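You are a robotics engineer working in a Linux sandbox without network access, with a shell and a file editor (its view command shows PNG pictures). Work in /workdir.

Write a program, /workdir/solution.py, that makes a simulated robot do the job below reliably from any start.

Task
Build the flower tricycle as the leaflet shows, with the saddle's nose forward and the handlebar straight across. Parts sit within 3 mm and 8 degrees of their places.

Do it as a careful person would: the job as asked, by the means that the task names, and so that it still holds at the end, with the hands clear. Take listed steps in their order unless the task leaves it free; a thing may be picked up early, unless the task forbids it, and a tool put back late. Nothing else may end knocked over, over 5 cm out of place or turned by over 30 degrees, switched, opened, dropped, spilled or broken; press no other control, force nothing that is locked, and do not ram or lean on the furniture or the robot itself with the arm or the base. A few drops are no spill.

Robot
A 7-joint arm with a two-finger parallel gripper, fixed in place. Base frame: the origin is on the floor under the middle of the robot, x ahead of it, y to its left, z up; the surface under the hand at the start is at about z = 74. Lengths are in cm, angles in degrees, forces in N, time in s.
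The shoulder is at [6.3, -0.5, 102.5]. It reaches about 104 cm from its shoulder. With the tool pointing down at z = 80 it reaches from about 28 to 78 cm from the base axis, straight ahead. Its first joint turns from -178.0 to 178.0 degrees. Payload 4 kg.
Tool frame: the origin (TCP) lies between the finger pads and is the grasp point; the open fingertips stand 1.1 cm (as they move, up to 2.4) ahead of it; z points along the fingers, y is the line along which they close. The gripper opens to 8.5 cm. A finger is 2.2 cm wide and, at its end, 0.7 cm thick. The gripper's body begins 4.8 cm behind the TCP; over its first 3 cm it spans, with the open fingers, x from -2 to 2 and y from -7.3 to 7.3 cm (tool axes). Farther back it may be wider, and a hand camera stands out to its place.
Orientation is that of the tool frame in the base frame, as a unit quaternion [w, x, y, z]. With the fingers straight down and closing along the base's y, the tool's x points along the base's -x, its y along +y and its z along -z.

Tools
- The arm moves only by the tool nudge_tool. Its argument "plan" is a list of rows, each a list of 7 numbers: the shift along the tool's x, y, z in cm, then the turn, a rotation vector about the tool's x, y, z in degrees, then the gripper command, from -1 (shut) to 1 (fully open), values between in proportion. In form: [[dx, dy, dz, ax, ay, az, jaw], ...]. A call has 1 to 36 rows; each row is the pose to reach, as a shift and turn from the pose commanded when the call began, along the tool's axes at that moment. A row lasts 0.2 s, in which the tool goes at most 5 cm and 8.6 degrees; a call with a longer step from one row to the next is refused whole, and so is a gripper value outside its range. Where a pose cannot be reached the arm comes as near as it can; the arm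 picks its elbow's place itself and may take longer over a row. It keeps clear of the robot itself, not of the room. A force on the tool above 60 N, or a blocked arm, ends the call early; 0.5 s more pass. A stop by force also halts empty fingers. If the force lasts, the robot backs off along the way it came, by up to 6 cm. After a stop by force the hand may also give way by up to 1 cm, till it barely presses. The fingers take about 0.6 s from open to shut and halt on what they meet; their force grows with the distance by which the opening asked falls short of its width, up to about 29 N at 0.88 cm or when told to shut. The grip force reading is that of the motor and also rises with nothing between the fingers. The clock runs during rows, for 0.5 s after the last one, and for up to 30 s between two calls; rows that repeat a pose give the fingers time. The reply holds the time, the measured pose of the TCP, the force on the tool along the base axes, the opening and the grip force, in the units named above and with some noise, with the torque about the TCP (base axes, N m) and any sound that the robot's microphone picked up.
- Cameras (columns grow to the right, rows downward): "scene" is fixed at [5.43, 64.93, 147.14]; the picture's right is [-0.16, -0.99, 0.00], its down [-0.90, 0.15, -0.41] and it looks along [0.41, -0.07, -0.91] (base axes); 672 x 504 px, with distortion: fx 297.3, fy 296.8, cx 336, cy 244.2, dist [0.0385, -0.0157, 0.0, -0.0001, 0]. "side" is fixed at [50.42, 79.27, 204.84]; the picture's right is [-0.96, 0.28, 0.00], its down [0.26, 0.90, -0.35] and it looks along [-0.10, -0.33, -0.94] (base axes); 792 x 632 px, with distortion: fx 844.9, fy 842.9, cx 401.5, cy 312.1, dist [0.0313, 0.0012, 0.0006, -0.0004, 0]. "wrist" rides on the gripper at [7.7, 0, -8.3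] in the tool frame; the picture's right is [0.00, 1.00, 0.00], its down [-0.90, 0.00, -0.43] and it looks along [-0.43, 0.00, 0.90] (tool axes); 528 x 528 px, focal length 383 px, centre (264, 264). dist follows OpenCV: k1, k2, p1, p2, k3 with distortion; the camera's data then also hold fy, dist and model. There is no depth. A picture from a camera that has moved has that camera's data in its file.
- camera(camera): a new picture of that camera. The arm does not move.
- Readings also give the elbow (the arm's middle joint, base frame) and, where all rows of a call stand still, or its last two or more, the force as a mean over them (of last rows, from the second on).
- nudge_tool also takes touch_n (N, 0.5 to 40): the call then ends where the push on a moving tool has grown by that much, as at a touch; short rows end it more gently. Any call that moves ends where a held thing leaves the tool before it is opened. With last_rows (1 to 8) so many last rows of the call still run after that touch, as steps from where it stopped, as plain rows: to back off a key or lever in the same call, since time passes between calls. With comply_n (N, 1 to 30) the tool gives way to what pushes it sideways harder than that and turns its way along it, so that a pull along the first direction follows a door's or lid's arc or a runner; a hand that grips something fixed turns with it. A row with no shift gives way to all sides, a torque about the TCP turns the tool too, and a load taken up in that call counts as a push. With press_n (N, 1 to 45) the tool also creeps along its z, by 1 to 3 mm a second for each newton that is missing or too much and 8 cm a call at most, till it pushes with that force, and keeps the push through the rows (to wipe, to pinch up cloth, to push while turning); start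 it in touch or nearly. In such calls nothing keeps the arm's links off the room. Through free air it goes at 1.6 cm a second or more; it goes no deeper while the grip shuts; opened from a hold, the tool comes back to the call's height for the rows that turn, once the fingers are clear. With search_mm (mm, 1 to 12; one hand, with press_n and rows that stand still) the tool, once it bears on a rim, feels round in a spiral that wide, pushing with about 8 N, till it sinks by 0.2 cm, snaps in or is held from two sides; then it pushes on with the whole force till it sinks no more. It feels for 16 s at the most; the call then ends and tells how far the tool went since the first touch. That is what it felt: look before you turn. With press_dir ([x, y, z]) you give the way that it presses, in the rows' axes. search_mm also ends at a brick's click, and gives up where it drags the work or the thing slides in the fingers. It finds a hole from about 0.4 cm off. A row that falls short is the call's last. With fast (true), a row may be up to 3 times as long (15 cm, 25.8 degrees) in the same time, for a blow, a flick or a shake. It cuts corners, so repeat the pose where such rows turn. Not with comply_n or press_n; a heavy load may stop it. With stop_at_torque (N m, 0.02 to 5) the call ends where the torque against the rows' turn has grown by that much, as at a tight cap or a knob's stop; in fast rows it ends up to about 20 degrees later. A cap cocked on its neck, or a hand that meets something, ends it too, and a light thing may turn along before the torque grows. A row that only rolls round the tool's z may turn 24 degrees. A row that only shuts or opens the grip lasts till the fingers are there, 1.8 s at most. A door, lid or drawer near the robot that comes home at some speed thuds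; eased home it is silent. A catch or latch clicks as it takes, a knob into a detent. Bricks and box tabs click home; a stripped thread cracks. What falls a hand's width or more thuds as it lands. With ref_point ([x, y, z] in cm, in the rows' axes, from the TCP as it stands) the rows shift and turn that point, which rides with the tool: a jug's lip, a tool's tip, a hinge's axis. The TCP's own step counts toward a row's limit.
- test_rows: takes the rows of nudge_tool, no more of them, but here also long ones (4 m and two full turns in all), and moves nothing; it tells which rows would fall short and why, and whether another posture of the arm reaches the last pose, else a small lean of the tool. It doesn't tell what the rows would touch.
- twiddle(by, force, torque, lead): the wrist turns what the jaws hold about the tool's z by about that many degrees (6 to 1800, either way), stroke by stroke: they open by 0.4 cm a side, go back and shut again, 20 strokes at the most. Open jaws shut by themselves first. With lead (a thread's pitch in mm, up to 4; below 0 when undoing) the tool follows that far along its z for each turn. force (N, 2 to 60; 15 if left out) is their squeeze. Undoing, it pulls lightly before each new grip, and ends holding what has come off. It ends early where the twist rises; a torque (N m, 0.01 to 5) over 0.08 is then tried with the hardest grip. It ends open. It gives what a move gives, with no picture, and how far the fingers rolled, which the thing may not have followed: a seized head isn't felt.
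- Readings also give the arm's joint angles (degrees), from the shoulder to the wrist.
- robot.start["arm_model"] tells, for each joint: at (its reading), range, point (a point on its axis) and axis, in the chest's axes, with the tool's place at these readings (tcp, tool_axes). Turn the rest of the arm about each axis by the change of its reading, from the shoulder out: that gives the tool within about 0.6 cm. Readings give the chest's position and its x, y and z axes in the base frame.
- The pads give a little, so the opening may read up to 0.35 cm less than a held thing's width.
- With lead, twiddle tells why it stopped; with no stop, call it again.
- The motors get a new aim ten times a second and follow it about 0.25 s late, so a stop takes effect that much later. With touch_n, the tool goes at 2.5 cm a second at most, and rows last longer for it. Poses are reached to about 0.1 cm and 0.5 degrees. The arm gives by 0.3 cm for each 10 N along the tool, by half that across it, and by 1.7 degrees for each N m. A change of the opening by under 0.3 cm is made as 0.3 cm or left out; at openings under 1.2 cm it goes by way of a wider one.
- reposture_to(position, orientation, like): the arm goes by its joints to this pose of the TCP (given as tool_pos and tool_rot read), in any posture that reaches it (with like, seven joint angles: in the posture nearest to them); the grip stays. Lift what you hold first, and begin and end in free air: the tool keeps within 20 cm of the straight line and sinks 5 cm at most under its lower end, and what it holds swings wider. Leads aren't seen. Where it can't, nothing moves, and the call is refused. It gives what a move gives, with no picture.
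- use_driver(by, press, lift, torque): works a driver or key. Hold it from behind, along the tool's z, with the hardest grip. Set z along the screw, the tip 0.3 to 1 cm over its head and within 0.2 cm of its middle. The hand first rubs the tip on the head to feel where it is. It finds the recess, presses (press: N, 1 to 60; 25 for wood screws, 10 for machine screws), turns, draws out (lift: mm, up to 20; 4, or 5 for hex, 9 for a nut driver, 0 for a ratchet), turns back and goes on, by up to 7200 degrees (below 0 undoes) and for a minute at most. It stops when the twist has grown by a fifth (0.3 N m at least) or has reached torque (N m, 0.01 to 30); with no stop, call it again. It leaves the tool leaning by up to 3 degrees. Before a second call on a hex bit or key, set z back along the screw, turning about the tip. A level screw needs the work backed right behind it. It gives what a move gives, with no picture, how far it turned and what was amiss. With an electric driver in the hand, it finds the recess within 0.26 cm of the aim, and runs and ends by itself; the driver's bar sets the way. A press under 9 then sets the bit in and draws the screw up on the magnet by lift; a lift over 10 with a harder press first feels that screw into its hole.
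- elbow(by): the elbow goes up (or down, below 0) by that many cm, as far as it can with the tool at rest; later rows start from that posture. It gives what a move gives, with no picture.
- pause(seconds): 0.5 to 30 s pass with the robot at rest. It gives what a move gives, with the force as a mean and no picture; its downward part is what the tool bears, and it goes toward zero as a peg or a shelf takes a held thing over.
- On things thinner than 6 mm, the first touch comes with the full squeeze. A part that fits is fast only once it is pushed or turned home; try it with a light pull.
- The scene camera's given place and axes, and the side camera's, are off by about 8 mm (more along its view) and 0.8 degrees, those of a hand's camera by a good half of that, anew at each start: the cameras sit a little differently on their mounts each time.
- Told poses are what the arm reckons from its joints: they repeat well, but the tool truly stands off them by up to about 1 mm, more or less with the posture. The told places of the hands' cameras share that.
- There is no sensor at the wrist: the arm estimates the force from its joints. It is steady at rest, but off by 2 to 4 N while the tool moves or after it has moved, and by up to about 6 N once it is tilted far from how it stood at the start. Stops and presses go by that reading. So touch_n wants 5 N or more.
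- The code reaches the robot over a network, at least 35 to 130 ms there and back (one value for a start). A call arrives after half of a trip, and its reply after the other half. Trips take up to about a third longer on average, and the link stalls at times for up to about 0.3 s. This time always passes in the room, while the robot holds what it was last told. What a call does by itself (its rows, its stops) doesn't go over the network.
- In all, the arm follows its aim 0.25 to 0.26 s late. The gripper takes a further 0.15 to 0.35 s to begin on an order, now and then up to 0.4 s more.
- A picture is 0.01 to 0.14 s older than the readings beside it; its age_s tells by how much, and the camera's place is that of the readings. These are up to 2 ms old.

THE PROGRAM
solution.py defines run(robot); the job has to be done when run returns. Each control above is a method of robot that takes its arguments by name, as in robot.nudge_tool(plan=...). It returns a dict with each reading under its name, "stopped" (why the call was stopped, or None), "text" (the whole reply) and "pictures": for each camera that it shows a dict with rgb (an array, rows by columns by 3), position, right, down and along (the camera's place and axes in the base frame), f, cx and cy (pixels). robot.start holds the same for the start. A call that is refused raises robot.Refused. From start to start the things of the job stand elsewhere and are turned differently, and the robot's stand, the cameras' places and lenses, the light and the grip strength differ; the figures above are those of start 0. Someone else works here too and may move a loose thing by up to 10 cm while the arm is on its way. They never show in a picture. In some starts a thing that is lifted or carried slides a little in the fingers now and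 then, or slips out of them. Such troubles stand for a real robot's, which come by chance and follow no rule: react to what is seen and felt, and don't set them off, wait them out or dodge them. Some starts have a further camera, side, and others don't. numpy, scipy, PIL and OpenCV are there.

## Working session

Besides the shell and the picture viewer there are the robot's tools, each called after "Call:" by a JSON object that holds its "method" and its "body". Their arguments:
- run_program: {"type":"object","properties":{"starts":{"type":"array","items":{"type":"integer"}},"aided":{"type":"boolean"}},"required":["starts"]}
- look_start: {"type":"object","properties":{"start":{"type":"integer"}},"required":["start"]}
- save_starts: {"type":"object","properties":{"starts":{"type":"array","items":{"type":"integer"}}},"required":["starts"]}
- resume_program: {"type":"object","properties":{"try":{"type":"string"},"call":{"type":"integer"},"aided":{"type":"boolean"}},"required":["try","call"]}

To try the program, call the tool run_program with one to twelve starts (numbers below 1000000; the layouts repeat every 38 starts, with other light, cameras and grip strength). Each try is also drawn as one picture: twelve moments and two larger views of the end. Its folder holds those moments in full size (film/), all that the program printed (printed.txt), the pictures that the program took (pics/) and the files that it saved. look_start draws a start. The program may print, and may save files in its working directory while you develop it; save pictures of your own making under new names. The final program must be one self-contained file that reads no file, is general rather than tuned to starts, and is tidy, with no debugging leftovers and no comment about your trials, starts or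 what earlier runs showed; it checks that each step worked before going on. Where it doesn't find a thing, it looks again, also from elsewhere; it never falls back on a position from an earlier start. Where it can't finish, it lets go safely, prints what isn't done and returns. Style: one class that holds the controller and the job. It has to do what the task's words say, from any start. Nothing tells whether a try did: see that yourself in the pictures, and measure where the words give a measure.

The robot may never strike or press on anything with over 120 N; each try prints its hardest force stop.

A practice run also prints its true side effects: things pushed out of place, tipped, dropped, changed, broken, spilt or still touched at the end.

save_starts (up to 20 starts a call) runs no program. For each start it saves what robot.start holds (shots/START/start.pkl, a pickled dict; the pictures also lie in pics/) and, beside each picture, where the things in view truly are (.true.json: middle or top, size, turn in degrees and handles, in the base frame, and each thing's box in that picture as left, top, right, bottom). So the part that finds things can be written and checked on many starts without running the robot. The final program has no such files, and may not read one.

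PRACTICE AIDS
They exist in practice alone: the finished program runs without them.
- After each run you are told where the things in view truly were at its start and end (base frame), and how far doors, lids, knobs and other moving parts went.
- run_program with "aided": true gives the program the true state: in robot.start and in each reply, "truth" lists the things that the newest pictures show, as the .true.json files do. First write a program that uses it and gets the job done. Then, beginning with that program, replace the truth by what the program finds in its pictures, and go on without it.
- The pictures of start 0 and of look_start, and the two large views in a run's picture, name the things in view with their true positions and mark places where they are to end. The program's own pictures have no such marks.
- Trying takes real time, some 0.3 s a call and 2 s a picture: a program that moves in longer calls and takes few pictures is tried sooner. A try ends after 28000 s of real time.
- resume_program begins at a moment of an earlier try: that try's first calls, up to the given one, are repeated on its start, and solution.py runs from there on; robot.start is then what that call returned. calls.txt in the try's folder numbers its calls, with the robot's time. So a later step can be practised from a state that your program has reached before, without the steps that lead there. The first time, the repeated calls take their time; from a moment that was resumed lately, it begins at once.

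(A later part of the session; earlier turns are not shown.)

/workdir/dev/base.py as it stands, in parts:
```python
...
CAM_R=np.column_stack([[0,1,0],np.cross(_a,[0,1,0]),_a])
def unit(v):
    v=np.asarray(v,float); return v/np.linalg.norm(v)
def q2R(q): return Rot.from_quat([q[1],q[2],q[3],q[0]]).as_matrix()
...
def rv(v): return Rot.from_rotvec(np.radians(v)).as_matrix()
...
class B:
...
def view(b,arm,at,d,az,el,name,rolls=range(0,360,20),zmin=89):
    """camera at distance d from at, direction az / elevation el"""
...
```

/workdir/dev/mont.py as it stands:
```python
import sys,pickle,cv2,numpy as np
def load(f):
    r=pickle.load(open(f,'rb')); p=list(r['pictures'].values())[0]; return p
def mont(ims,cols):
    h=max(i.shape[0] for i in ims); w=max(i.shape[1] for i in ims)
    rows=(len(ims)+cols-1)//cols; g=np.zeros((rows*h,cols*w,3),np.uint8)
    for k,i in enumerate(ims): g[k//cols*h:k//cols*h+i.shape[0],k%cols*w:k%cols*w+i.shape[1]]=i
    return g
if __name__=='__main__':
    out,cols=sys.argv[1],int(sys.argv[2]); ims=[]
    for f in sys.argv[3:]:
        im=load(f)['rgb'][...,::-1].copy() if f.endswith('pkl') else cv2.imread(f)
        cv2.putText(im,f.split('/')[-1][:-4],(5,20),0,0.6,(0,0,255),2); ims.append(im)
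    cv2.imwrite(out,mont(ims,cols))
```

View /workdir/pics/a.png

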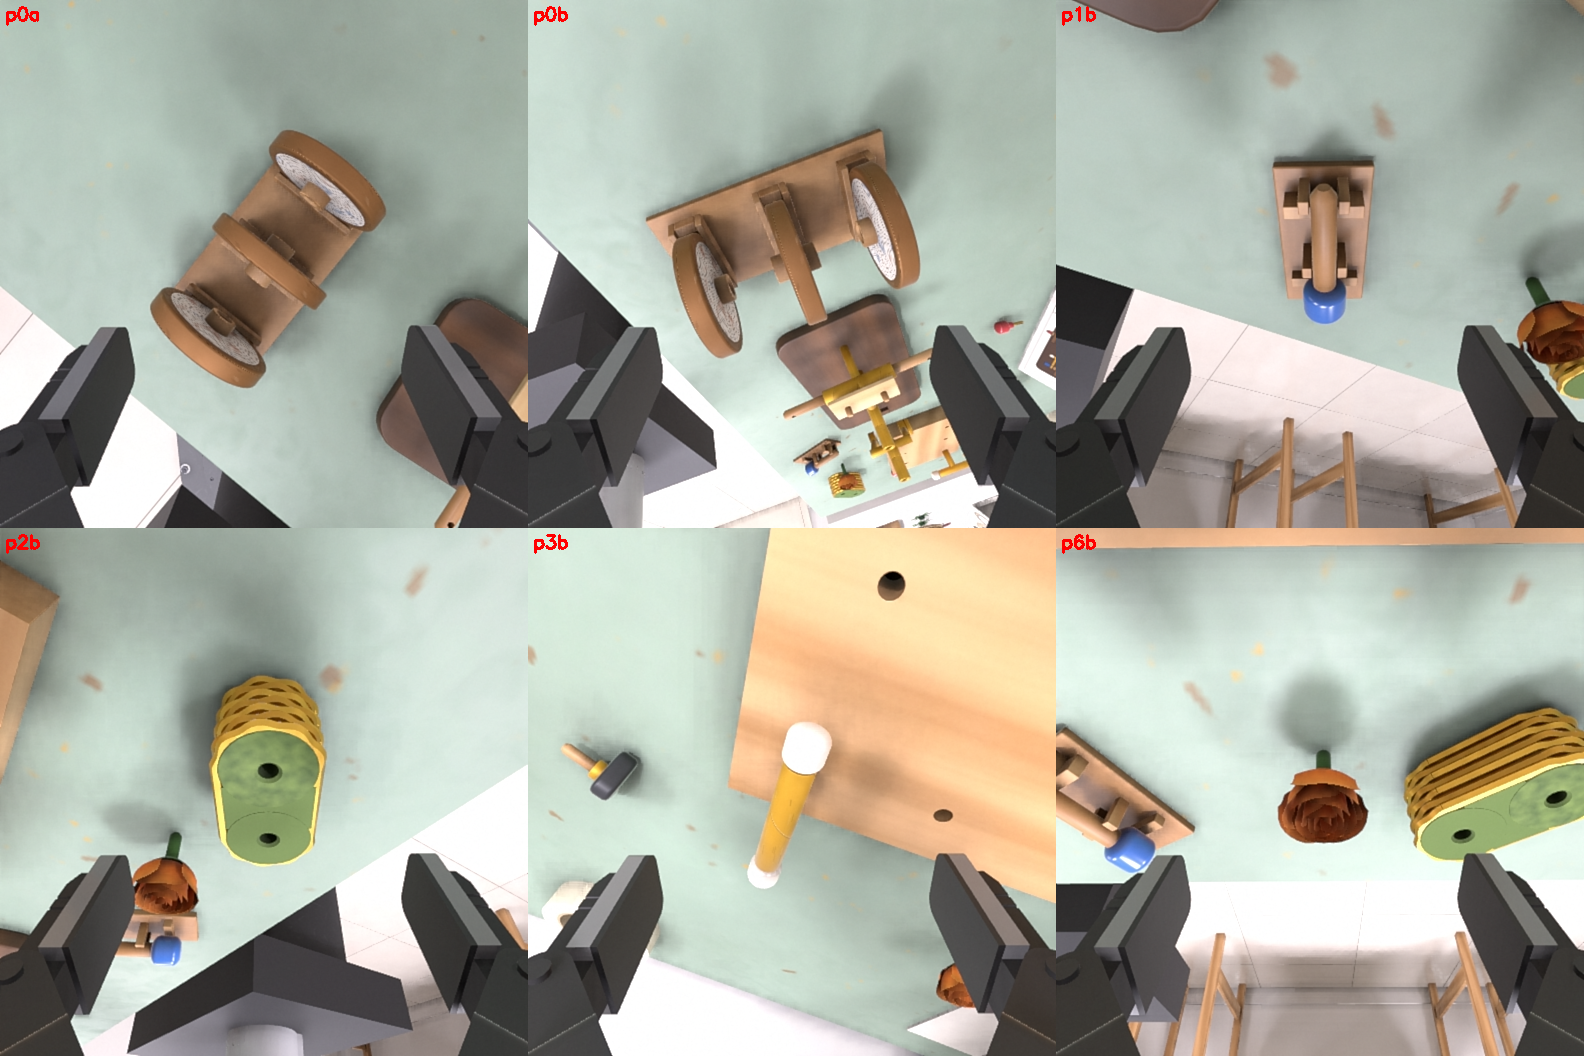

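```bash
cd /workdir; python3 - <<'E'
import cv2,numpy as np,sys
sys.path.insert(0,'dev')
from mont import mont
ims=[]
for s in range(35):
    im=cv2.resize(cv2.imread(f'shots/{s}/pics/000_wrist.png'),(264,264),interpolation=cv2.INTER_AREA); cv2.putText(im,str(s),(5,20),0,0.6,(0,0,255),2); ims.append(im)
cv2.imwrite('pics/a.png',mont(ims,7))
E
```

```text
(no output)
```

View /workdir/pics/a.png

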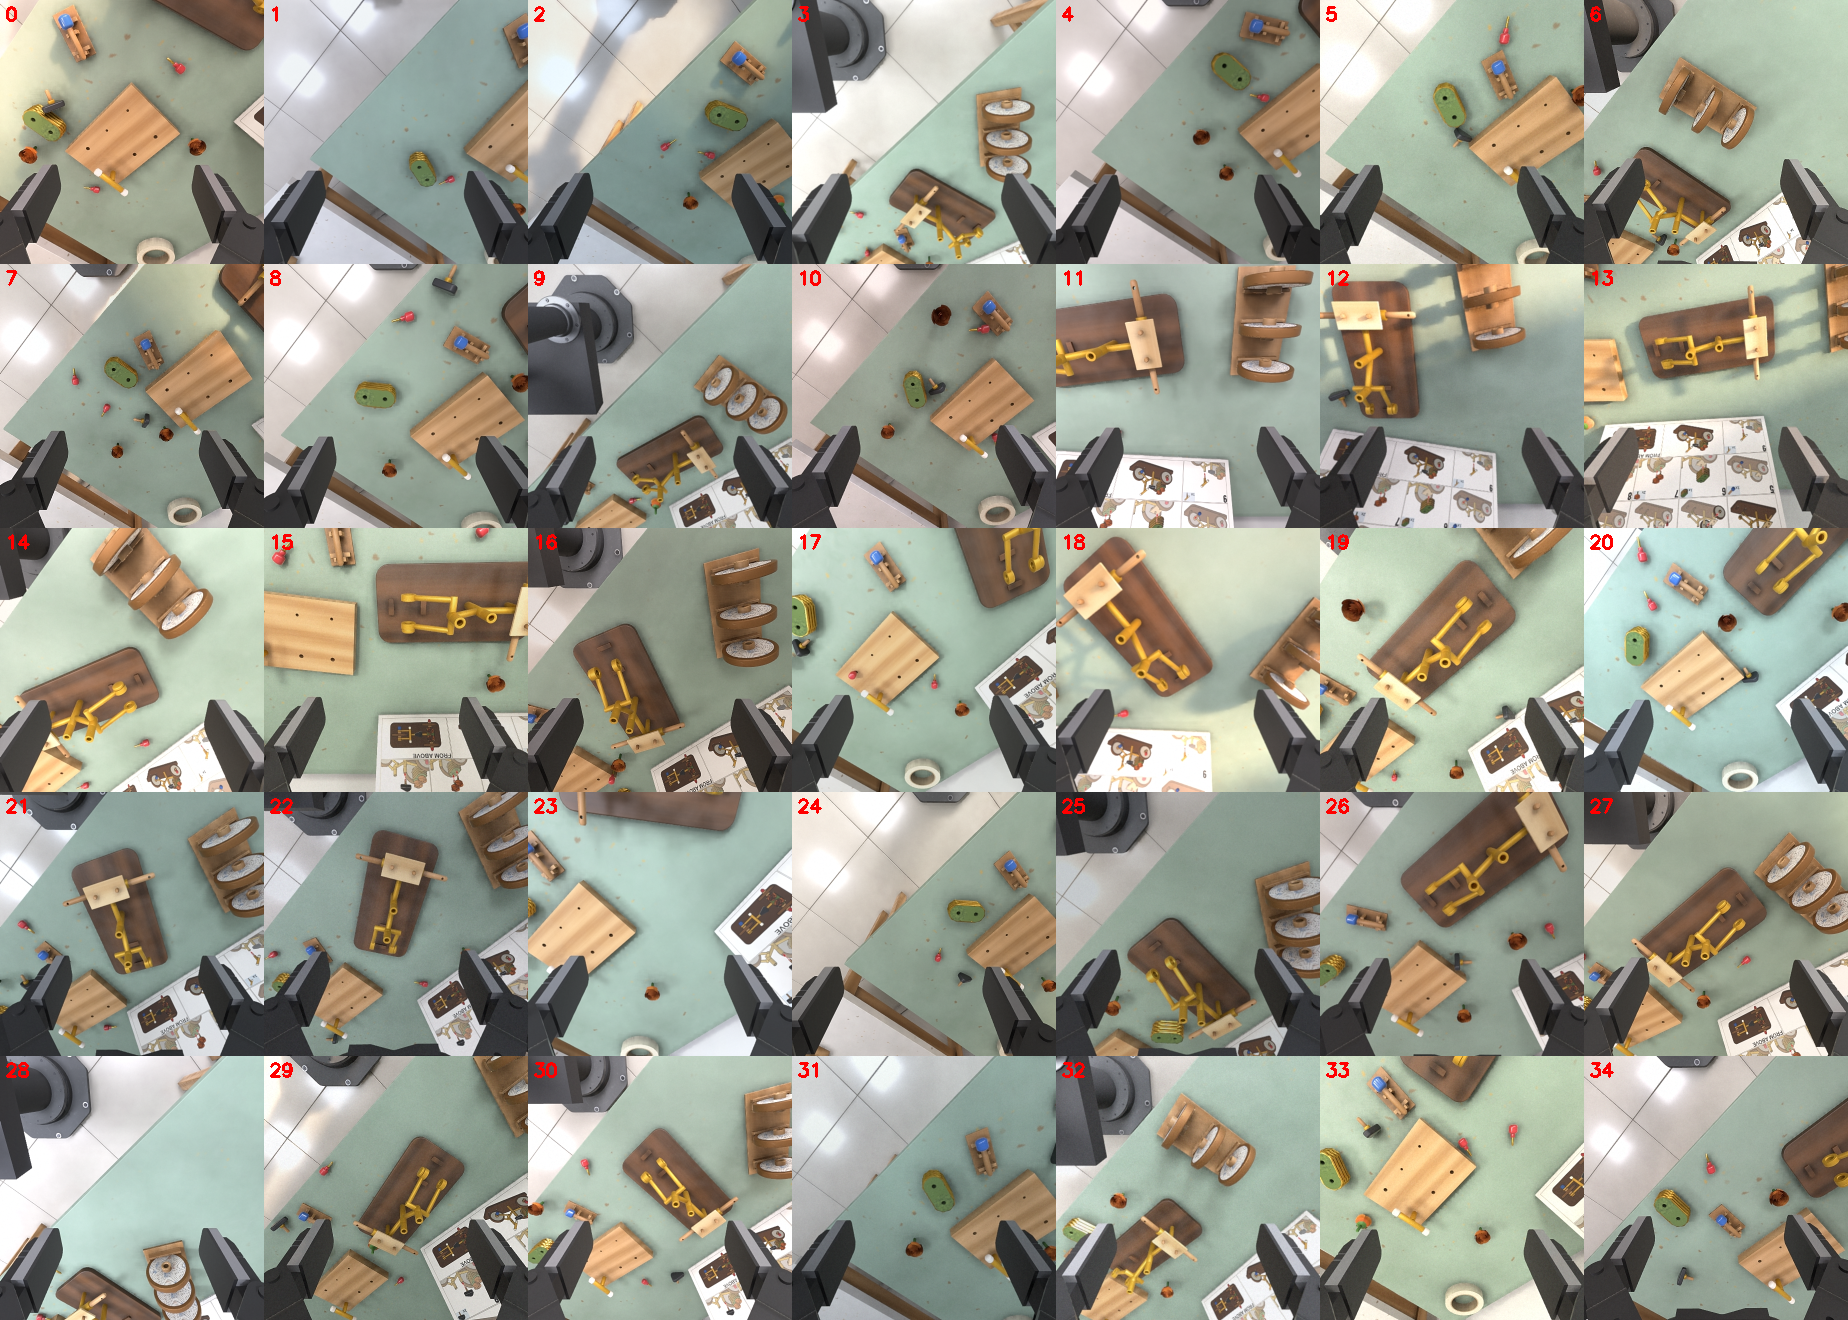

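```bash
cd /workdir; cat > /tmp/t.py <<'E'
exec(open('dev/base.py').read())
np.set_printoptions(precision=2,suppress=True)
def cam(n):
    r=pickle.load(open(f'data/e1/{n}.pkl','rb'));p=r['pictures']['wrist'];return np.array(p['position']),np.column_stack([p['right'],p['down'],p['along']]),p['f']
def tri(obs):
    A=np.zeros((3,3));b=np.zeros(3)
    for n,(u,v) in obs.items():
        c,R,f=cam(n);d=unit(R@[(u-264)/f,(v-264)/f,1]);M=np.eye(3)-np.outer(d,d);A+=M;b+=M@c
    return np.linalg.solve(A,b)
F=np.array([41.8,1.2,74]);R=rv([0,0,-83])
P={'seat':dict(f0=(242,265),g1a=(284,218),f2=(241,287),g2b=(440,298),g0b=(122,301)),
'head':dict(f0=(305,257),g1a=(237,324),f2=(303,303),g2b=(354,331)),
'pegL':dict(f0=(161,250),f2=(162,251),g0b=(254,296),g1a=(371,116)),
'pegR':dict(f0=(167,297),f2=(166,290),g0b=(253,244),g1a=(300,83)),
'holeL':dict(f0=(158,188),f2=(156,179),g0b=(256,335),g1a=(458,168)),
'holeR':dict(f0=(181,358),f2=(178,327),g0b=(250,126),g1a=(203,63)),
'eyeL':dict(f0=(360,222),f2=(368,235),g2b=(237,270),g1a=(244,421)),
'eyeR':dict(f0=(366,273),f2=(360,278),g2b=(234,214),g1a=(172,391)),
'platRL':dict(f0=(138,234),g1a=(409,95),g0b=(287,307)),
'platFR':dict(f0=(193,312),g1a=(258,117),g0b=(214,211)),
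'crownL':dict(f0=(298,228),g1a=(292,335),f2=(301,251)),
'crownR':dict(f0=(304,288),g1a=(195,296),g2b=(348,243)),
'chockF':dict(f0=(379,247),g1a=(203,419),g2b=(198,207),g2a=(289,198)),
'chockR':dict(f0=(324,253),g1a=(234,343),g2b=(280,205),g2a=(258,274)),
'seatfoot':dict(f2=(246,237),g0b=(157,210),g2b=(394,205)),
'seatj':dict(g0b=(143,248),f2=(244,260),g2b=(415,246)),
'headj':dict(g0b=(42,285),f2=(301,280),g2b=(344,282)),
}
for k,o in P.items(): print(k,R.T@(tri(o)-F))
r=pickle.load(open('data/e1/f0.pkl','rb'));print({k:v for k,v in r.items() if k not in('pictures','truth','text')}); print({k:v for k,v in r['pictures']['wrist'].items() if k!='rgb'})
for n in ['f0','g1a','g0b','p0a']:
    r=pickle.load(open(f'data/e1/{n}.pkl','rb'));c,C,f=cam(n);Q=q2R(r['tool_rot'])
    print(np.round(Q.T@(c-r['tool_pos']),3),np.round(np.degrees(Rot.from_matrix(CAM_R.T@Q.T@C).as_rotvec()),3))
E
python3 /tmp/t.py
```

```text
seat [-2.2   0.15 10.37]
head [ 2.64  0.17 12.52]
pegL [-8.92  2.16  8.08]
pegR [-8.98 -1.79  8.12]
holeL [-8.97  7.77  6.42]
holeR [-8.89 -7.46  6.27]
eyeL [8.76 2.57 5.46]
eyeR [ 8.72 -1.95  5.61]
platRL [-11.08   3.75   7.44]
platFR [-7.06 -3.33  7.29]
crownL [2.72 2.7  9.02]
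crownR [ 2.65 -2.35  8.89]
chockF [11.56  0.27  1.  ]
chockR [5.84 0.21 0.91]
seatfoot [-2.17  0.1   1.34]
seatj [-2.23  0.07  5.93]
headj [2.59 0.1  9.17]
{'stopped': None, 'taken': ''}
{'position': array([ 42.5 ,   1.39, 114.57]), 'right': array([ 0., -1., -0.]), 'down': array([-1.  , -0.  ,  0.02]), 'along': array([-0.02,  0.  , -1.  ]), 'f': 382.7, 'cx': 264.0, 'cy': 264.0, 'age_s': 0.024}Traceback (most recent call last):
  File "/tmp/t.py", line 32, in <module>
    r=pickle.load(open(f'data/e1/{n}.pkl','rb'));c,C,f=cam(n);Q=q2R(r['tool_rot'])
                                                                    ~^^^^^^^^^^^^
KeyError: 'tool_rot'
```

```bash
cd /workdir; cat > /tmp/t.py <<'E'
exec(open('dev/base.py').read())
np.set_printoptions(precision=3,suppress=True)
for s in range(12):
    r=pickle.load(open(f'shots/{s}/start.pkl','rb'));p=r['pictures']['wrist'];c=p['position'];C=np.column_stack([p['right'],p['down'],p['along']]);Q=q2R(r['tool_rot'])
    print(s,Q.T@(c-r['tool_pos']),np.degrees(Rot.from_matrix(CAM_R.T@Q.T@C).as_rotvec()),r['width'],p['f'],p['cx'],p['cy'],p.get('dist'))
E
python3 /tmp/t.py; cat runs/005_start11/pics/005_wrist.json; sed -n 1,12p runs/006_start11/printed.txt; cat runs/006_start11/pics/00[3-6]_wrist.json
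```

```text
0 [ 7.81   0.136 -8.33 ] [-0.     0.021  0.097] 8.51 382.7 264.0 264.0 None
1 [ 7.81   0.056 -8.32 ] [ 0.123 -0.026  0.013] 8.51 382.7 264.0 264.0 None
2 [ 7.763  0.186 -8.356] [ 0.04  -0.018 -0.008] 8.52 382.7 264.0 264.0 None
3 [ 7.79  0.12 -8.35] [-0.049 -0.009 -0.069] 8.52 382.7 264.0 264.0 None
4 [ 7.876  0.079 -8.314] [-0.025  0.065  0.107] 8.52 382.7 264.0 264.0 None
5 [ 7.81  0.1  -8.33] [0.023 0.    0.024] 8.51 382.7 264.0 264.0 None
6 [ 7.86 -0.03 -8.35] [ 0.049 -0.035  0.007] 8.53 382.7 264.0 264.0 None
7 [ 7.847  0.164 -8.364] [-0.048 -0.009  0.046] 8.52 382.7 264.0 264.0 None
8 [ 7.55  0.17 -8.34] [-0.041 -0.047  0.059] 8.51 382.7 264.0 264.0 None
9 [ 7.807  0.054 -8.324] [ 0.085  0.054 -0.055] 8.5 382.7 264.0 264.0 None
10 [ 7.6   0.17 -8.36] [0.141 0.095 0.018] 8.52 382.7 264.0 264.0 None
11 [ 7.58  0.19 -8.34] [-0.005 -0.021  0.   ] 8.53 382.7 264.0 264.0 None
{"position": [49.66, 6.67, 112.26], "right": [0.0719, 0.9974, -0.0003], "down": [0.689, -0.0495, 0.7231], "along": [0.7211, -0.0522, -0.6908], "f": 382.7, "cx": 264.0, "cy": 264.0, "age_s": 0.043}repost [ 45   4 112] [44.97, 4.0, 111.99] [5.6, 10.8, -0.1, 80.9, 0.0, 88.6, -5.7] 8.3 None
repost [ 38.83   1.2  103.75] [38.8, 1.18, 103.79] [3.5, -12.6, 0.6, 124.1, 1.6, 44.1, -3.6] 11.5 None
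refused f1 it found no way there; nothing moved
repost [ 50.41   2.26 102.27] [50.39, 2.21, 102.28] [3.8, 23.2, 1.5, 81.7, -0.3, 79.9, 4.7] 15.5 None
repost [ 42.18 -11.33 100.3 ] [42.13, -11.32, 100.28] [-17.3, 13.7, 18.1, 102.4, -22.9, 70.3, -22.3] 18.1 None
repost [ 39.13  13.45 100.3 ] [39.11, 13.46, 100.26] [22.0, 10.3, -18.1, 107.2, 23.2, 66.3, 30.2] 22.0 None
repost [ 38.22   8.46 100.  ] [38.18, 8.47, 99.97] [-10.6, -6.0, -9.0, 127.1, -26.1, 43.1, 58.1] 25.7 None
move [38.22  8.46 90.74] -> [38.28, 8.46, 90.74] err 0.06 0.09 F [-0.2, 0.9, 0.6] w 8.53 None [-10.0, 6.1, -10.0, 138.3, -43.2, 22.4, 78.5]
move [ 38.22   8.46 100.  ] -> [38.2, 8.39, 99.98] err 0.08 0.24 F [-0.4, 0.9, -1.3] w 8.53 None [-9.2, -6.0, -7.6, 127.1, -25.8, 43.0, 57.9]
repost [ 36.07  10.07 100.  ] [36.12, 10.1, 99.98] [10.6, -4.8, -10.1, 122.0, 3.2, 48.7, 164.4] 34.4 None
move [36.07 10.07 92.24] -> [36.01, 10.08, 92.28] err 0.07 0.37 F [-1.7, -0.9, -0.1] w 8.53 None [11.2, 3.1, -10.8, 131.9, 7.8, 31.4, 158.7]
move [ 36.07  10.07 100.  ] -> [36.03, 10.08, 100.01] err 0.04 0.16 F [-0.5, -1.2, -0.9] w 8.53 None [10.4, -5.0, -10.3, 122.2, 3.1, 48.7, 164.4]
{"position": [42.5, 1.39, 114.57], "right": [0.0036, -1.0, -0.0011], "down": [-0.9998, -0.0036, 0.0198], "along": [-0.0198, 0.001, -0.9998], "f": 382.7, "cx": 264.0, "cy": 264.0, "age_s": 0.024}
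```

```bash
cd /workdir; cat > dev/geo.py <<'E'
import math
from types import SimpleNamespace

import cv2
import numpy as np
from scipy.spatial.transform import Rotation

X, Y, Z = np.eye(3)


# ---------------------------------------------------------------- poses (4 x 4, cm and degrees)

def unit(v):
    v = np.asarray(v, float)
    return v / np.maximum(np.linalg.norm(v, axis=-1, keepdims=True), 1e-12)


def turn(vector):
    """The rotation matrix of a rotation vector."""
    return cv2.Rodrigues(np.radians(np.asarray(vector, float)))[0]


def turn_of(matrix):
    """The rotation vector of a rotation matrix."""
    return np.degrees(Rotation.from_matrix(matrix[:3, :3]).as_rotvec())


def pose(position=(0, 0, 0), rotation=None):
    out = np.eye(4)
    out[:3, 3] = position
    if rotation is not None:
        out[:3, :3] = rotation if np.ndim(rotation) == 2 else turn(rotation)
    return out


def inverse(T):
    return pose(-T[:3, :3].T @ T[:3, 3], T[:3, :3].T)


def apply(T, points):
    return np.asarray(points, float) @ T[:3, :3].T + T[:3, 3]


def shifted(T, by):
    return pose(T[:3, 3] + by, T[:3, :3])


def axes_from(z, x_hint):
    z = unit(z)
    x = unit(np.asarray(x_hint, float) - z * np.dot(z, x_hint))
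    return np.column_stack([x, np.cross(z, x), z])


def heading(degrees):
    return np.array([math.cos(math.radians(degrees)), math.sin(math.radians(degrees)), 0.0])


def bearing(v):
    return math.degrees(math.atan2(v[1], v[0]))


def angle(a, b):
    return math.degrees(math.acos(np.clip(np.dot(unit(a), unit(b)), -1, 1)))


def gap(A, B):
    """The distance and the angle between two poses."""
    cosine = (np.trace(A[:3, :3].T @ B[:3, :3]) - 1) / 2
    return np.linalg.norm(A[:3, 3] - B[:3, 3]), math.degrees(math.acos(np.clip(cosine, -1, 1)))


def between(A, B, share):
    return pose(A[:3, 3] + share * (B[:3, 3] - A[:3, 3]), A[:3, :3] @ turn(share * turn_of(inverse(A) @ B)))


# ---------------------------------------------------------------- shapes made of convex pieces

def loft(rings, colour, drawn=True):
    """A convex piece through a stack of rings: its faces, and its edges with the faces beside them."""
    rings = np.asarray(rings, float)
    after = np.roll(rings, -1, 1)
    count = rings.shape[1]
    side = unit(np.cross(after[1:] - rings[:-1], rings[1:] - after[:-1]))
    caps = [unit(np.cross(rings[k], after[k]).sum(0)) for k in (0, -1)]
    normals = np.concatenate([np.tile(caps[0], (1, count, 1)), side, np.tile(caps[1], (1, count, 1))])
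    anchors = np.concatenate([rings[:1], rings])
    normals *= np.sign(((anchors - rings.mean((0, 1))) * normals).sum(-1))[..., None]
    edges = np.concatenate([
        np.stack([rings, after, normals[:-1], normals[1:]], 2).reshape(-1, 4, 3),
        np.stack([rings[:-1], rings[1:], np.roll(normals[1:-1], 1, 1), normals[1:-1]], 2).reshape(-1, 4, 3)])
    planes = np.concatenate([normals, (normals * anchors).sum(-1, keepdims=True)], -1)
    planes = np.vstack([planes[0, :1], planes[1:-1].reshape(-1, 4), planes[-1, :1]])
    hubs = [np.tile(rings[k].mean(0), (1, count, 1)) for k in (0, -1)]
    closed = np.concatenate([hubs[0], rings, hubs[1]])
    onward = np.roll(closed, -1, 1)
    quads = np.stack([closed[:-1], onward[:-1], closed[1:], onward[1:], normals], 2).reshape(-1, 5, 3)
    return SimpleNamespace(edges=edges if drawn else edges[:0], planes=planes, quads=quads, colour=colour,
                           crease=((edges[:, 2] * edges[:, 3]).sum(1) < 0.6)[:len(edges) * drawn])


def circle(count):
    angles = np.arange(count) * 2 * np.pi / count
    return np.column_stack([np.cos(angles), np.sin(angles), np.zeros(count)])


def lathe(profile, colour, at=(0, 0, 0), axis=Z, count=20, drawn=True):
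    """A turned piece; the profile lists (place along the axis, radius)."""
    T = pose(at, axes_from(axis, X if abs(unit(axis)[0]) < 0.9 else Y))
    swell = 2 / (1 + math.cos(math.pi / count))
    return loft([apply(T, circle(count) * r * swell + h * Z) for h, r in profile], colour, drawn)


def rod(a, b, radius, colour, count=16):
    along = np.subtract(b, a)
    return lathe([(0, radius), (np.linalg.norm(along), radius)], colour, a, along, count)


def slab(outline, low, high, colour, drawn=True):
    return loft([[(x, y, z) for x, y in outline] for z in (low, high)], colour, drawn)


def box(xs, ys, zs, colour, drawn=True):
    return slab([(xs[0], ys[0]), (xs[1], ys[0]), (xs[1], ys[1]), (xs[0], ys[1])], *zs, colour, drawn)


def rounded(half_x, half_y, radius, steps=6):
    """The outline of a rectangle with round corners."""
    return [np.array([sx * (half_x - radius), sy * (half_y - radius)]) + radius * heading(90 * (k + s / steps))[:2]
            for k, (sx, sy) in enumerate([(1, 1), (-1, 1), (-1, -1), (1, -1)]) for s in range(steps + 1)]


def hole(at, axis, radius, colour='hole', count=16):
    """The rim of a hole: edges that lie on a surface, with no body."""
    T = pose(at, axes_from(axis, X if abs(unit(axis)[0]) < 0.9 else Y))
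    rim = apply(T, circle(count) * radius)
    normal = np.tile(T[:3, 2], (count, 1))
    return SimpleNamespace(edges=np.stack([rim, np.roll(rim, -1, 0), normal, normal], 1), planes=np.zeros((0, 4)),
                           quads=np.zeros((0, 5, 3)), colour=colour, crease=np.ones(count, bool))


def shape(pieces):
    """Joins pieces to one rigid shape."""
    solids = [p for p in pieces if len(p.planes)]
    corners = np.vstack([p.quads[:, :4].reshape(-1, 3) for p in solids])
    middle = (corners.min(0) + corners.max(0)) / 2
    return SimpleNamespace(
        pieces=pieces, corners=np.unique(corners.round(3), axis=0), middle=middle,
        radius=np.linalg.norm(corners - middle, axis=1).max(),
        edges=np.concatenate([p.edges for p in pieces]), crease=np.concatenate([p.crease for p in pieces]),
        piece_of=np.concatenate([np.full(len(p.edges), k) for k, p in enumerate(pieces)]),
        centres=np.array([p.edges[:, :2].mean((0, 1)) if len(p.edges) else middle for p in pieces]),
        planes=np.vstack([p.planes for p in solids]).astype(np.float32),
        firsts=np.cumsum([0] + [len(p.planes) for p in solids[:-1]]))


def hidden(body, points, eye, skin=0.03):
    """Which points the shape hides from the eye (all in the shape's frame)."""
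    out = np.zeros(len(points), bool)
    rays = unit(points - eye)
    to_middle = body.middle - eye
    near = to_middle @ to_middle - (rays @ to_middle) ** 2 < body.radius ** 2
    if near.any():
        normals, offsets = body.planes[:, :3], body.planes[:, 3] - np.float32(skin)
        slope = (points[near] - eye).astype(np.float32) @ normals.T
        slope[slope == 0] = 1e-9
        meet = (offsets - normals @ eye.astype(np.float32)) / slope
        enter = np.maximum.reduceat(np.where(slope < 0, meet, 0), body.firsts, axis=1)
        leave = np.minimum.reduceat(np.where(slope > 0, meet, 1), body.firsts, axis=1)
        out[near] = (np.maximum(enter, 0) < np.minimum(leave, 1)).any(1)
    return out


def outline_of(body, eye, step):
    """Evenly spaced points on the edges that the eye sees: (edge, share along it, point, direction)."""
    a, b, left, right = body.edges.transpose(1, 0, 2)
    to_eye = eye - a
    faces = (left * to_eye).sum(1) > 0, (right * to_eye).sum(1) > 0
    shown = np.flatnonzero((faces[0] != faces[1]) | (body.crease & (faces[0] | faces[1])))
    lengths = np.linalg.norm(np.cross(unit(to_eye[shown]), unit(eye - b[shown])), axis=1) / step
    ends = np.cumsum(lengths)
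    marks = np.arange(0.5, ends[-1]) if len(ends) else np.zeros(0)
    which = np.searchsorted(ends, marks)
    edge, share = shown[which], 1 - (ends[which] - marks) / lengths[which]
    points = a[edge] + share[:, None] * (b[edge] - a[edge])
    seen = ~hidden(body, points, eye)
    return edge[seen], share[seen], points[seen], unit(b[edge] - a[edge])[seen]


# ---------------------------------------------------------------- pictures

def project(view, points):
    """Pixels of points given in the camera's frame."""
    flat = points[..., :2] / np.maximum(points[..., 2:], 1e-3)
    if view.dist is not None:
        square = np.minimum((flat ** 2).sum(-1, keepdims=True), 3.0)
        flat = flat * (1 + view.dist[0] * square + view.dist[1] * square ** 2)
    return flat * view.focal + view.centre


def sample(image, pixels):
    pixels = np.asarray(pixels, np.float32)
    return cv2.remap(image, pixels[..., 0], pixels[..., 1], cv2.INTER_LINEAR, borderMode=cv2.BORDER_REPLICATE)


def inside(view, pixels, border=3):
    return ((pixels > border) & (pixels < np.array(view.rgb.shape[1::-1]) - 1 - border)).all(-1)
E
cat > dev/cal.py <<'E'
import pickle,sys,json
exec(open('/workdir/dev/geo.py').read())
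sys.path.insert(0,'/workdir/dev')
from mont import mont
np.set_printoptions(precision=3,suppress=True,linewidth=160)
def mkview(p,name=''):
    C=np.column_stack([p['right'],p['down'],p['along']]); u,_,vt=np.linalg.svd(C)
    rgb=p['rgb']; im=cv2.GaussianBlur(rgb.astype(np.float32),(0,0),0.7)
    return SimpleNamespace(name=name,rgb=rgb,told=pose(p['position'],u@vt),focal=np.array([p['f'],p.get('fy',p['f'])]),centre=np.array([p['cx'],p['cy']])-0.5,dist=p.get('dist'),im=im)
def loadv(f):
    r=pickle.load(open(f,'rb')); v=mkview(list(r['pictures'].values())[0],f.split('/')[-1][:-4]); v.r=r; return v
def search(v,px,nrm,L):
    s=np.arange(-L-1,L+1.01,0.5); tan=nrm[:,::-1]*[1,-1]
    prof=sum(sample(v.im,px[:,None]+s[None,:,None]*nrm[:,None]+k*tan[:,None]) for k in(-1,0,1))/3
    d=prof[:,2:]-prof[:,:-2]; s=s[1:-1]
    g=np.linalg.norm(d,axis=2)
    pk=(g[:,1:-1]>=g[:,2:])&(g[:,1:-1]>g[:,:-2])
    sc=np.where(pk,g[:,1:-1],0)*np.exp(-0.5*(s[1:-1]/(0.7*L))**2)
    k=sc.argmax(1)+1; i=np.arange(len(k))
    a,b,c=g[i,k-1],g[i,k],g[i,k+1]
    off=s[k]+0.5*np.clip(0.5*(a-c)/np.minimum(a-2*b+c,-1e-6),-1,1)
    return off,np.where(sc.max(1)>0,b,0)
def fingers_mask(v):
    if not hasattr(v,'fm'):
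        dark=((v.im.max(2)<150)&(v.im.max(2)-v.im.min(2)<25)).astype(np.uint8); dark[:290]=0; dark[:,150:378]=0
        v.fm=cv2.dilate(cv2.morphologyEx(dark,cv2.MORPH_OPEN,np.ones((7,7))),np.ones((13,13)))
    return v.fm
def measure(body,Tco,v,L,step=3,usefm=True):
    eye=inverse(Tco)[:3,3]
    e,sh,P,T=outline_of(body,eye,step/v.focal[0])
    Pc=apply(Tco,P); px=project(v,Pc); t=unit(project(v,apply(Tco,P+0.01*T))-px); n=t[:,::-1]*[1,-1]
    ok=inside(v,px,L+2)&(Pc[:,2]>2)
    if usefm: ok[ok]=fingers_mask(v)[px[ok,1].astype(int),px[ok,0].astype(int)]==0
    e,sh,px,n=e[ok],sh[ok],px[ok],n[ok]
    if not len(e): return None
    off,g=search(v,px,n,L)
    return SimpleNamespace(e=e,sh=sh,n=n,tgt=px+off[:,None]*n,w=np.clip((g-3)/10,0,1),off=off)
def resid(body,Tco,v,m):
    E=body.edges[m.e]; P=E[:,0]+m.sh[:,None]*(E[:,1]-E[:,0])
    return ((project(v,apply(Tco,P))-m.tgt)*m.n).sum(1)
def draw(v,items,scale=2,crop=None,step=2.5):
    im=v.rgb[...,::-1]; x0=y0=0
    if crop is not None:
        c=project(v,apply(items[0][1],items[0][0].middle)); x0,y0=[int(np.clip(k-crop/2,0,528-crop)) for k in c]; im=im[y0:y0+crop,x0:x0+crop]
    im=cv2.resize(np.ascontiguousarray(im),None,fx=scale,fy=scale,interpolation=cv2.INTER_CUBIC)
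    for body,Tco in items:
        e,sh,P,T=outline_of(body,inverse(Tco)[:3,3],step/v.focal[0]); Pc=apply(Tco,P)
        for u in (project(v,Pc[Pc[:,2]>1])-[x0,y0]+0.5)*scale-0.5:
            if abs(u).max()<4000: cv2.circle(im,(int(u[0]*16),int(u[1]*16)),12,(255,0,255),-1,cv2.LINE_AA,4)
    cv2.putText(im,v.name,(5,20),0,0.6,(0,0,255),2)
    return im
def solve(x,sig,build,Ls,usefm=True,verbose=True):
    """x: dict of params; sig: dict of prior sigmas (only those are free); build(x)-> list of (body,Tco,view)"""
    keys=list(sig); x0=dict(x); x=dict(x); S=np.array([sig[k] for k in keys])
    for L in Ls:
        it=build(x); ms=[measure(b,T,v,L,usefm=usefm) for b,T,v in it]
        f=lambda it:np.concatenate([resid(b,T,v,m) for (b,T,v),m in zip(it,ms) if m is not None])
        r=f(it); w0=np.concatenate([m.w for m in ms if m is not None])
        J=np.column_stack([(f(build({**x,k:x[k]+1e-3}))-r)/1e-3 for k in keys])
        d=np.zeros(len(keys)); pr=np.array([x[k]-x0[k] for k in keys])
        for _ in range(6):
            w=w0/(1+((r+J@d)/max(0.5,L/5))**2)**1.5/4
            H=J.T@(J*w[:,None])+np.diag(1/S**2)
            d=-np.linalg.solve(H,J.T@(w*r)+pr/S**2)
        for k,dd in zip(keys,d): x[k]+=dd
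        if verbose: print('L',L,'n',len(r),'med',np.median(abs(r[w0>0.5])).round(3),end='; ')
    if verbose: print()
    return x,dict(zip(keys,np.sqrt(np.diag(np.linalg.inv(H)))))
def p6(x,n): return pose([x[n+k] for k in'xyz'],[x[n+k] for k in'abc'])
def add6(x,sig,n,st,sr,init=(0,)*6):
    for k,s,i in zip('xyzabc',[st]*3+[sr]*3,init):
        x[n+k]=i
        if s: sig[n+k]=s
def show(x,sd,keys): print(', '.join(f'{k}={x[k]:.3f}'+(f'({sd[k]:.2f})' if k in sd and sd[k]>0.03 else '') for k in keys))
E
cat > dev/cal_frame.py <<'E'
exec(open('/workdir/dev/cal.py').read())
import glob,functools
G=dict(bx=14,by=6.5,br=2,bh=1.2,az=6.1,ax=-9,sr=0.5,sl=8.6,st=0.3,hr=0.72,hl=4.0,phy=7.6,phr=0.25,px=2.0,py=3.55,pz0=7.2,pz1=7.7,gy=2,gr=0.33,gz=8.7,
 sx=-2.2,sz=10.8,sr1=0.7,sz0=8.4,sr0=0.55,shr=0.45,hx=2.7,hz=13,hr1=0.75,hz0=10.4,hz00=9,hr0=0.6,hhr=0.47,tr=0.5,tz0=6.1,tz1=6.3,tz2=9.5,cz=9.4,cy=2.6,cr=0.45,fy=2.3,fr=0.42,
 ex=8.8,ez=6.0,er=1.0,ey0=1.85,ey1=2.7,ey2=3.1,ehr=0.55,kx=2.85,kw=0.3,ky=1.1,kz=1.6,rr=0.5)
@functools.lru_cache(200)
def fr(t):
    g=SimpleNamespace(**dict(zip(G,t)))
    P=[slab(rounded(g.bx,g.by,g.br),0,g.bh,'walnut'),
       lathe([(-g.sl,g.st),(-g.sl+0.4,g.sr),(g.sl-0.4,g.sr),(g.sl,g.st)],'wood',(g.ax,0,g.az),Y),
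       rod((g.ax,-g.hl,g.az),(g.ax,g.hl,g.az),g.hr,'gold'),
       box((g.ax-g.px,g.ax+g.px),(-g.py,g.py),(g.pz0,g.pz1),'pale'),
       rod((g.ax,0,g.bh),(g.ax,0,g.az),g.rr,'gold'),
       rod((g.sx,0,g.bh),(g.sx,0,g.sz0),g.sr0,'gold'),rod((g.sx,0,g.sz0),(g.sx,0,g.sz),g.sr1,'gold'),hole((g.sx,0,g.sz),Z,g.shr),
       rod((g.hx,0,g.hz00),(g.hx,0,g.hz0),g.hr0,'gold'),rod((g.hx,0,g.hz0),(g.hx,0,g.hz),g.hr1,'gold'),hole((g.hx,0,g.hz),Z,g.hhr),
       rod((g.ax,0,g.tz0),(g.sx,0,g.tz1),g.tr,'gold'),rod((g.sx,0,g.tz1),(g.hx,0,g.tz2),g.tr,'gold'),
       rod((g.hx,-g.cy,g.cz),(g.hx,g.cy,g.cz),g.cr,'gold'),
       rod((g.ex,-g.ey0,g.ez),(g.ex,-g.ey1,g.ez),g.er,'gold',24),rod((g.ex,g.ey0,g.ez),(g.ex,g.ey2,g.ez),g.er,'gold',24),
       hole((g.ex,-g.ey1,g.ez),-Y,g.ehr),hole((g.ex,-g.ey0,g.ez),Y,g.ehr),hole((g.ex,g.ey0,g.ez),-Y,g.ehr)]
    for s in(-1,1):
        P+=[rod((g.ax,s*g.gy,g.pz1),(g.ax,s*g.gy,g.gz),g.gr,'wood'),hole((g.ax,s*g.phy,g.az+g.sr-0.02),Z,g.phr),
            rod((g.hx,s*g.fy,g.cz),(g.ex-0.7,s*g.fy,g.ez+0.4),g.fr,'gold'),box((g.ex+s*g.kx-g.kw,g.ex+s*g.kx+g.kw),(-g.ky,g.ky),(g.bh,g.kz),'walnut')]
    return shape(P)
if __name__=='__main__':
    V=[loadv(f) for f in sorted(glob.glob('/workdir/data/e1/[fg]*.pkl'))]
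    x=dict(G); sig={}
    add6(x,sig,'D',0.5,0.6); x.update(Fx=41.8,Fy=1.2,Fz=74.0,Fw=-83); sig.update(Fx=0.3,Fy=0.3,Fz=0.02,Fw=1)
    for i in range(len(V)): add6(x,sig,f'v{i}',0.04,0.03)
    def build(x):
        b=fr(tuple(x[k] for k in G)); F=pose([x['Fx'],x['Fy'],x['Fz']],[0,0,x['Fw']]); D=p6(x,'D')
        return [(b,inverse(v.told@D@p6(x,f'v{i}'))@F,v) for i,v in enumerate(V)]
    x,sd=solve(x,sig,build,[12,10,8,6,5])
    for k in x:
        if k[0]=='v': x[k]=0
    sig.update({k:0.3 for k in G})
    x,sd=solve(x,sig,build,[5,4,4,3,3,2,2])
    show(x,sd,G); show(x,sd,[k for k in x if k[0] in'DF'])
    print(np.array([[x[f'v{i}{k}'] for k in 'xyzabc'] for i in range(len(V))]).std(0))
    it=build(x); cv2.imwrite('/workdir/pics/a.png',mont([draw(v,[(b,T)],2.0,380) for b,T,v in it if v.name in('g0b','g1a','g2b','g1b')],2))
    pickle.dump(x,open('/workdir/data/frame_x.pkl','wb'))
E
time python3 dev/cal_frame.py
```

```text
L 12 n 12272 med 2.976; L 10 n 12259 med 1.726; L 8 n 12272 med 1.519; L 6 n 12287 med 1.355; L 5 n 12288 med 1.21; 
L 5 n 12303 med 1.595; L 4 n 12702 med 0.252; L 4 n 12794 med 0.207; L 3 n 12810 med 0.197; L 3 n 12814 med 0.193; L 2 n 12820 med 0.19; L 2 n 12848 med 0.19; 
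bx=13.967, by=6.752, br=2.154, bh=1.317, az=6.053, ax=-8.813, sr=0.496, sl=8.599, st=0.337(0.03), hr=0.772, hl=3.859, phy=7.612, phr=0.198, px=2.000, py=3.498, pz0=7.506, pz1=7.812, gy=1.952, gr=0.320, gz=8.824(0.05), sx=-2.007, sz=10.706(0.03), sr1=0.680, sz0=8.427(0.04), sr0=0.681, shr=0.361, hx=2.801, hz=12.912(0.03), hr1=0.680, hz0=10.023(0.06), hz00=8.609(0.05), hr0=0.681, hhr=0.362, tr=0.499, tz0=6.064(0.06), tz1=6.113(0.04), tz2=9.548(0.05), cz=9.174, cy=2.608, cr=0.470, fy=2.155, fr=0.395, ex=8.719, ez=5.944, er=1.119, ey0=1.704, ey1=2.602, ey2=3.152, ehr=0.672, kx=2.813, kw=0.453, ky=1.356, kz=1.890(0.03), rr=0.497
Dx=-0.045, Dy=0.211, Dz=-0.150(0.06), Da=0.130(0.03), Db=-0.303(0.04), Dc=0.392(0.06), Fx=41.907, Fy=1.359, Fz=74.021, Fw=-83.248(0.07)
[0.017 0.017 0.015 0.005 0.006 0.004]
real	0m7.499s
user	0m10.402s
sys	0m0.302s
```

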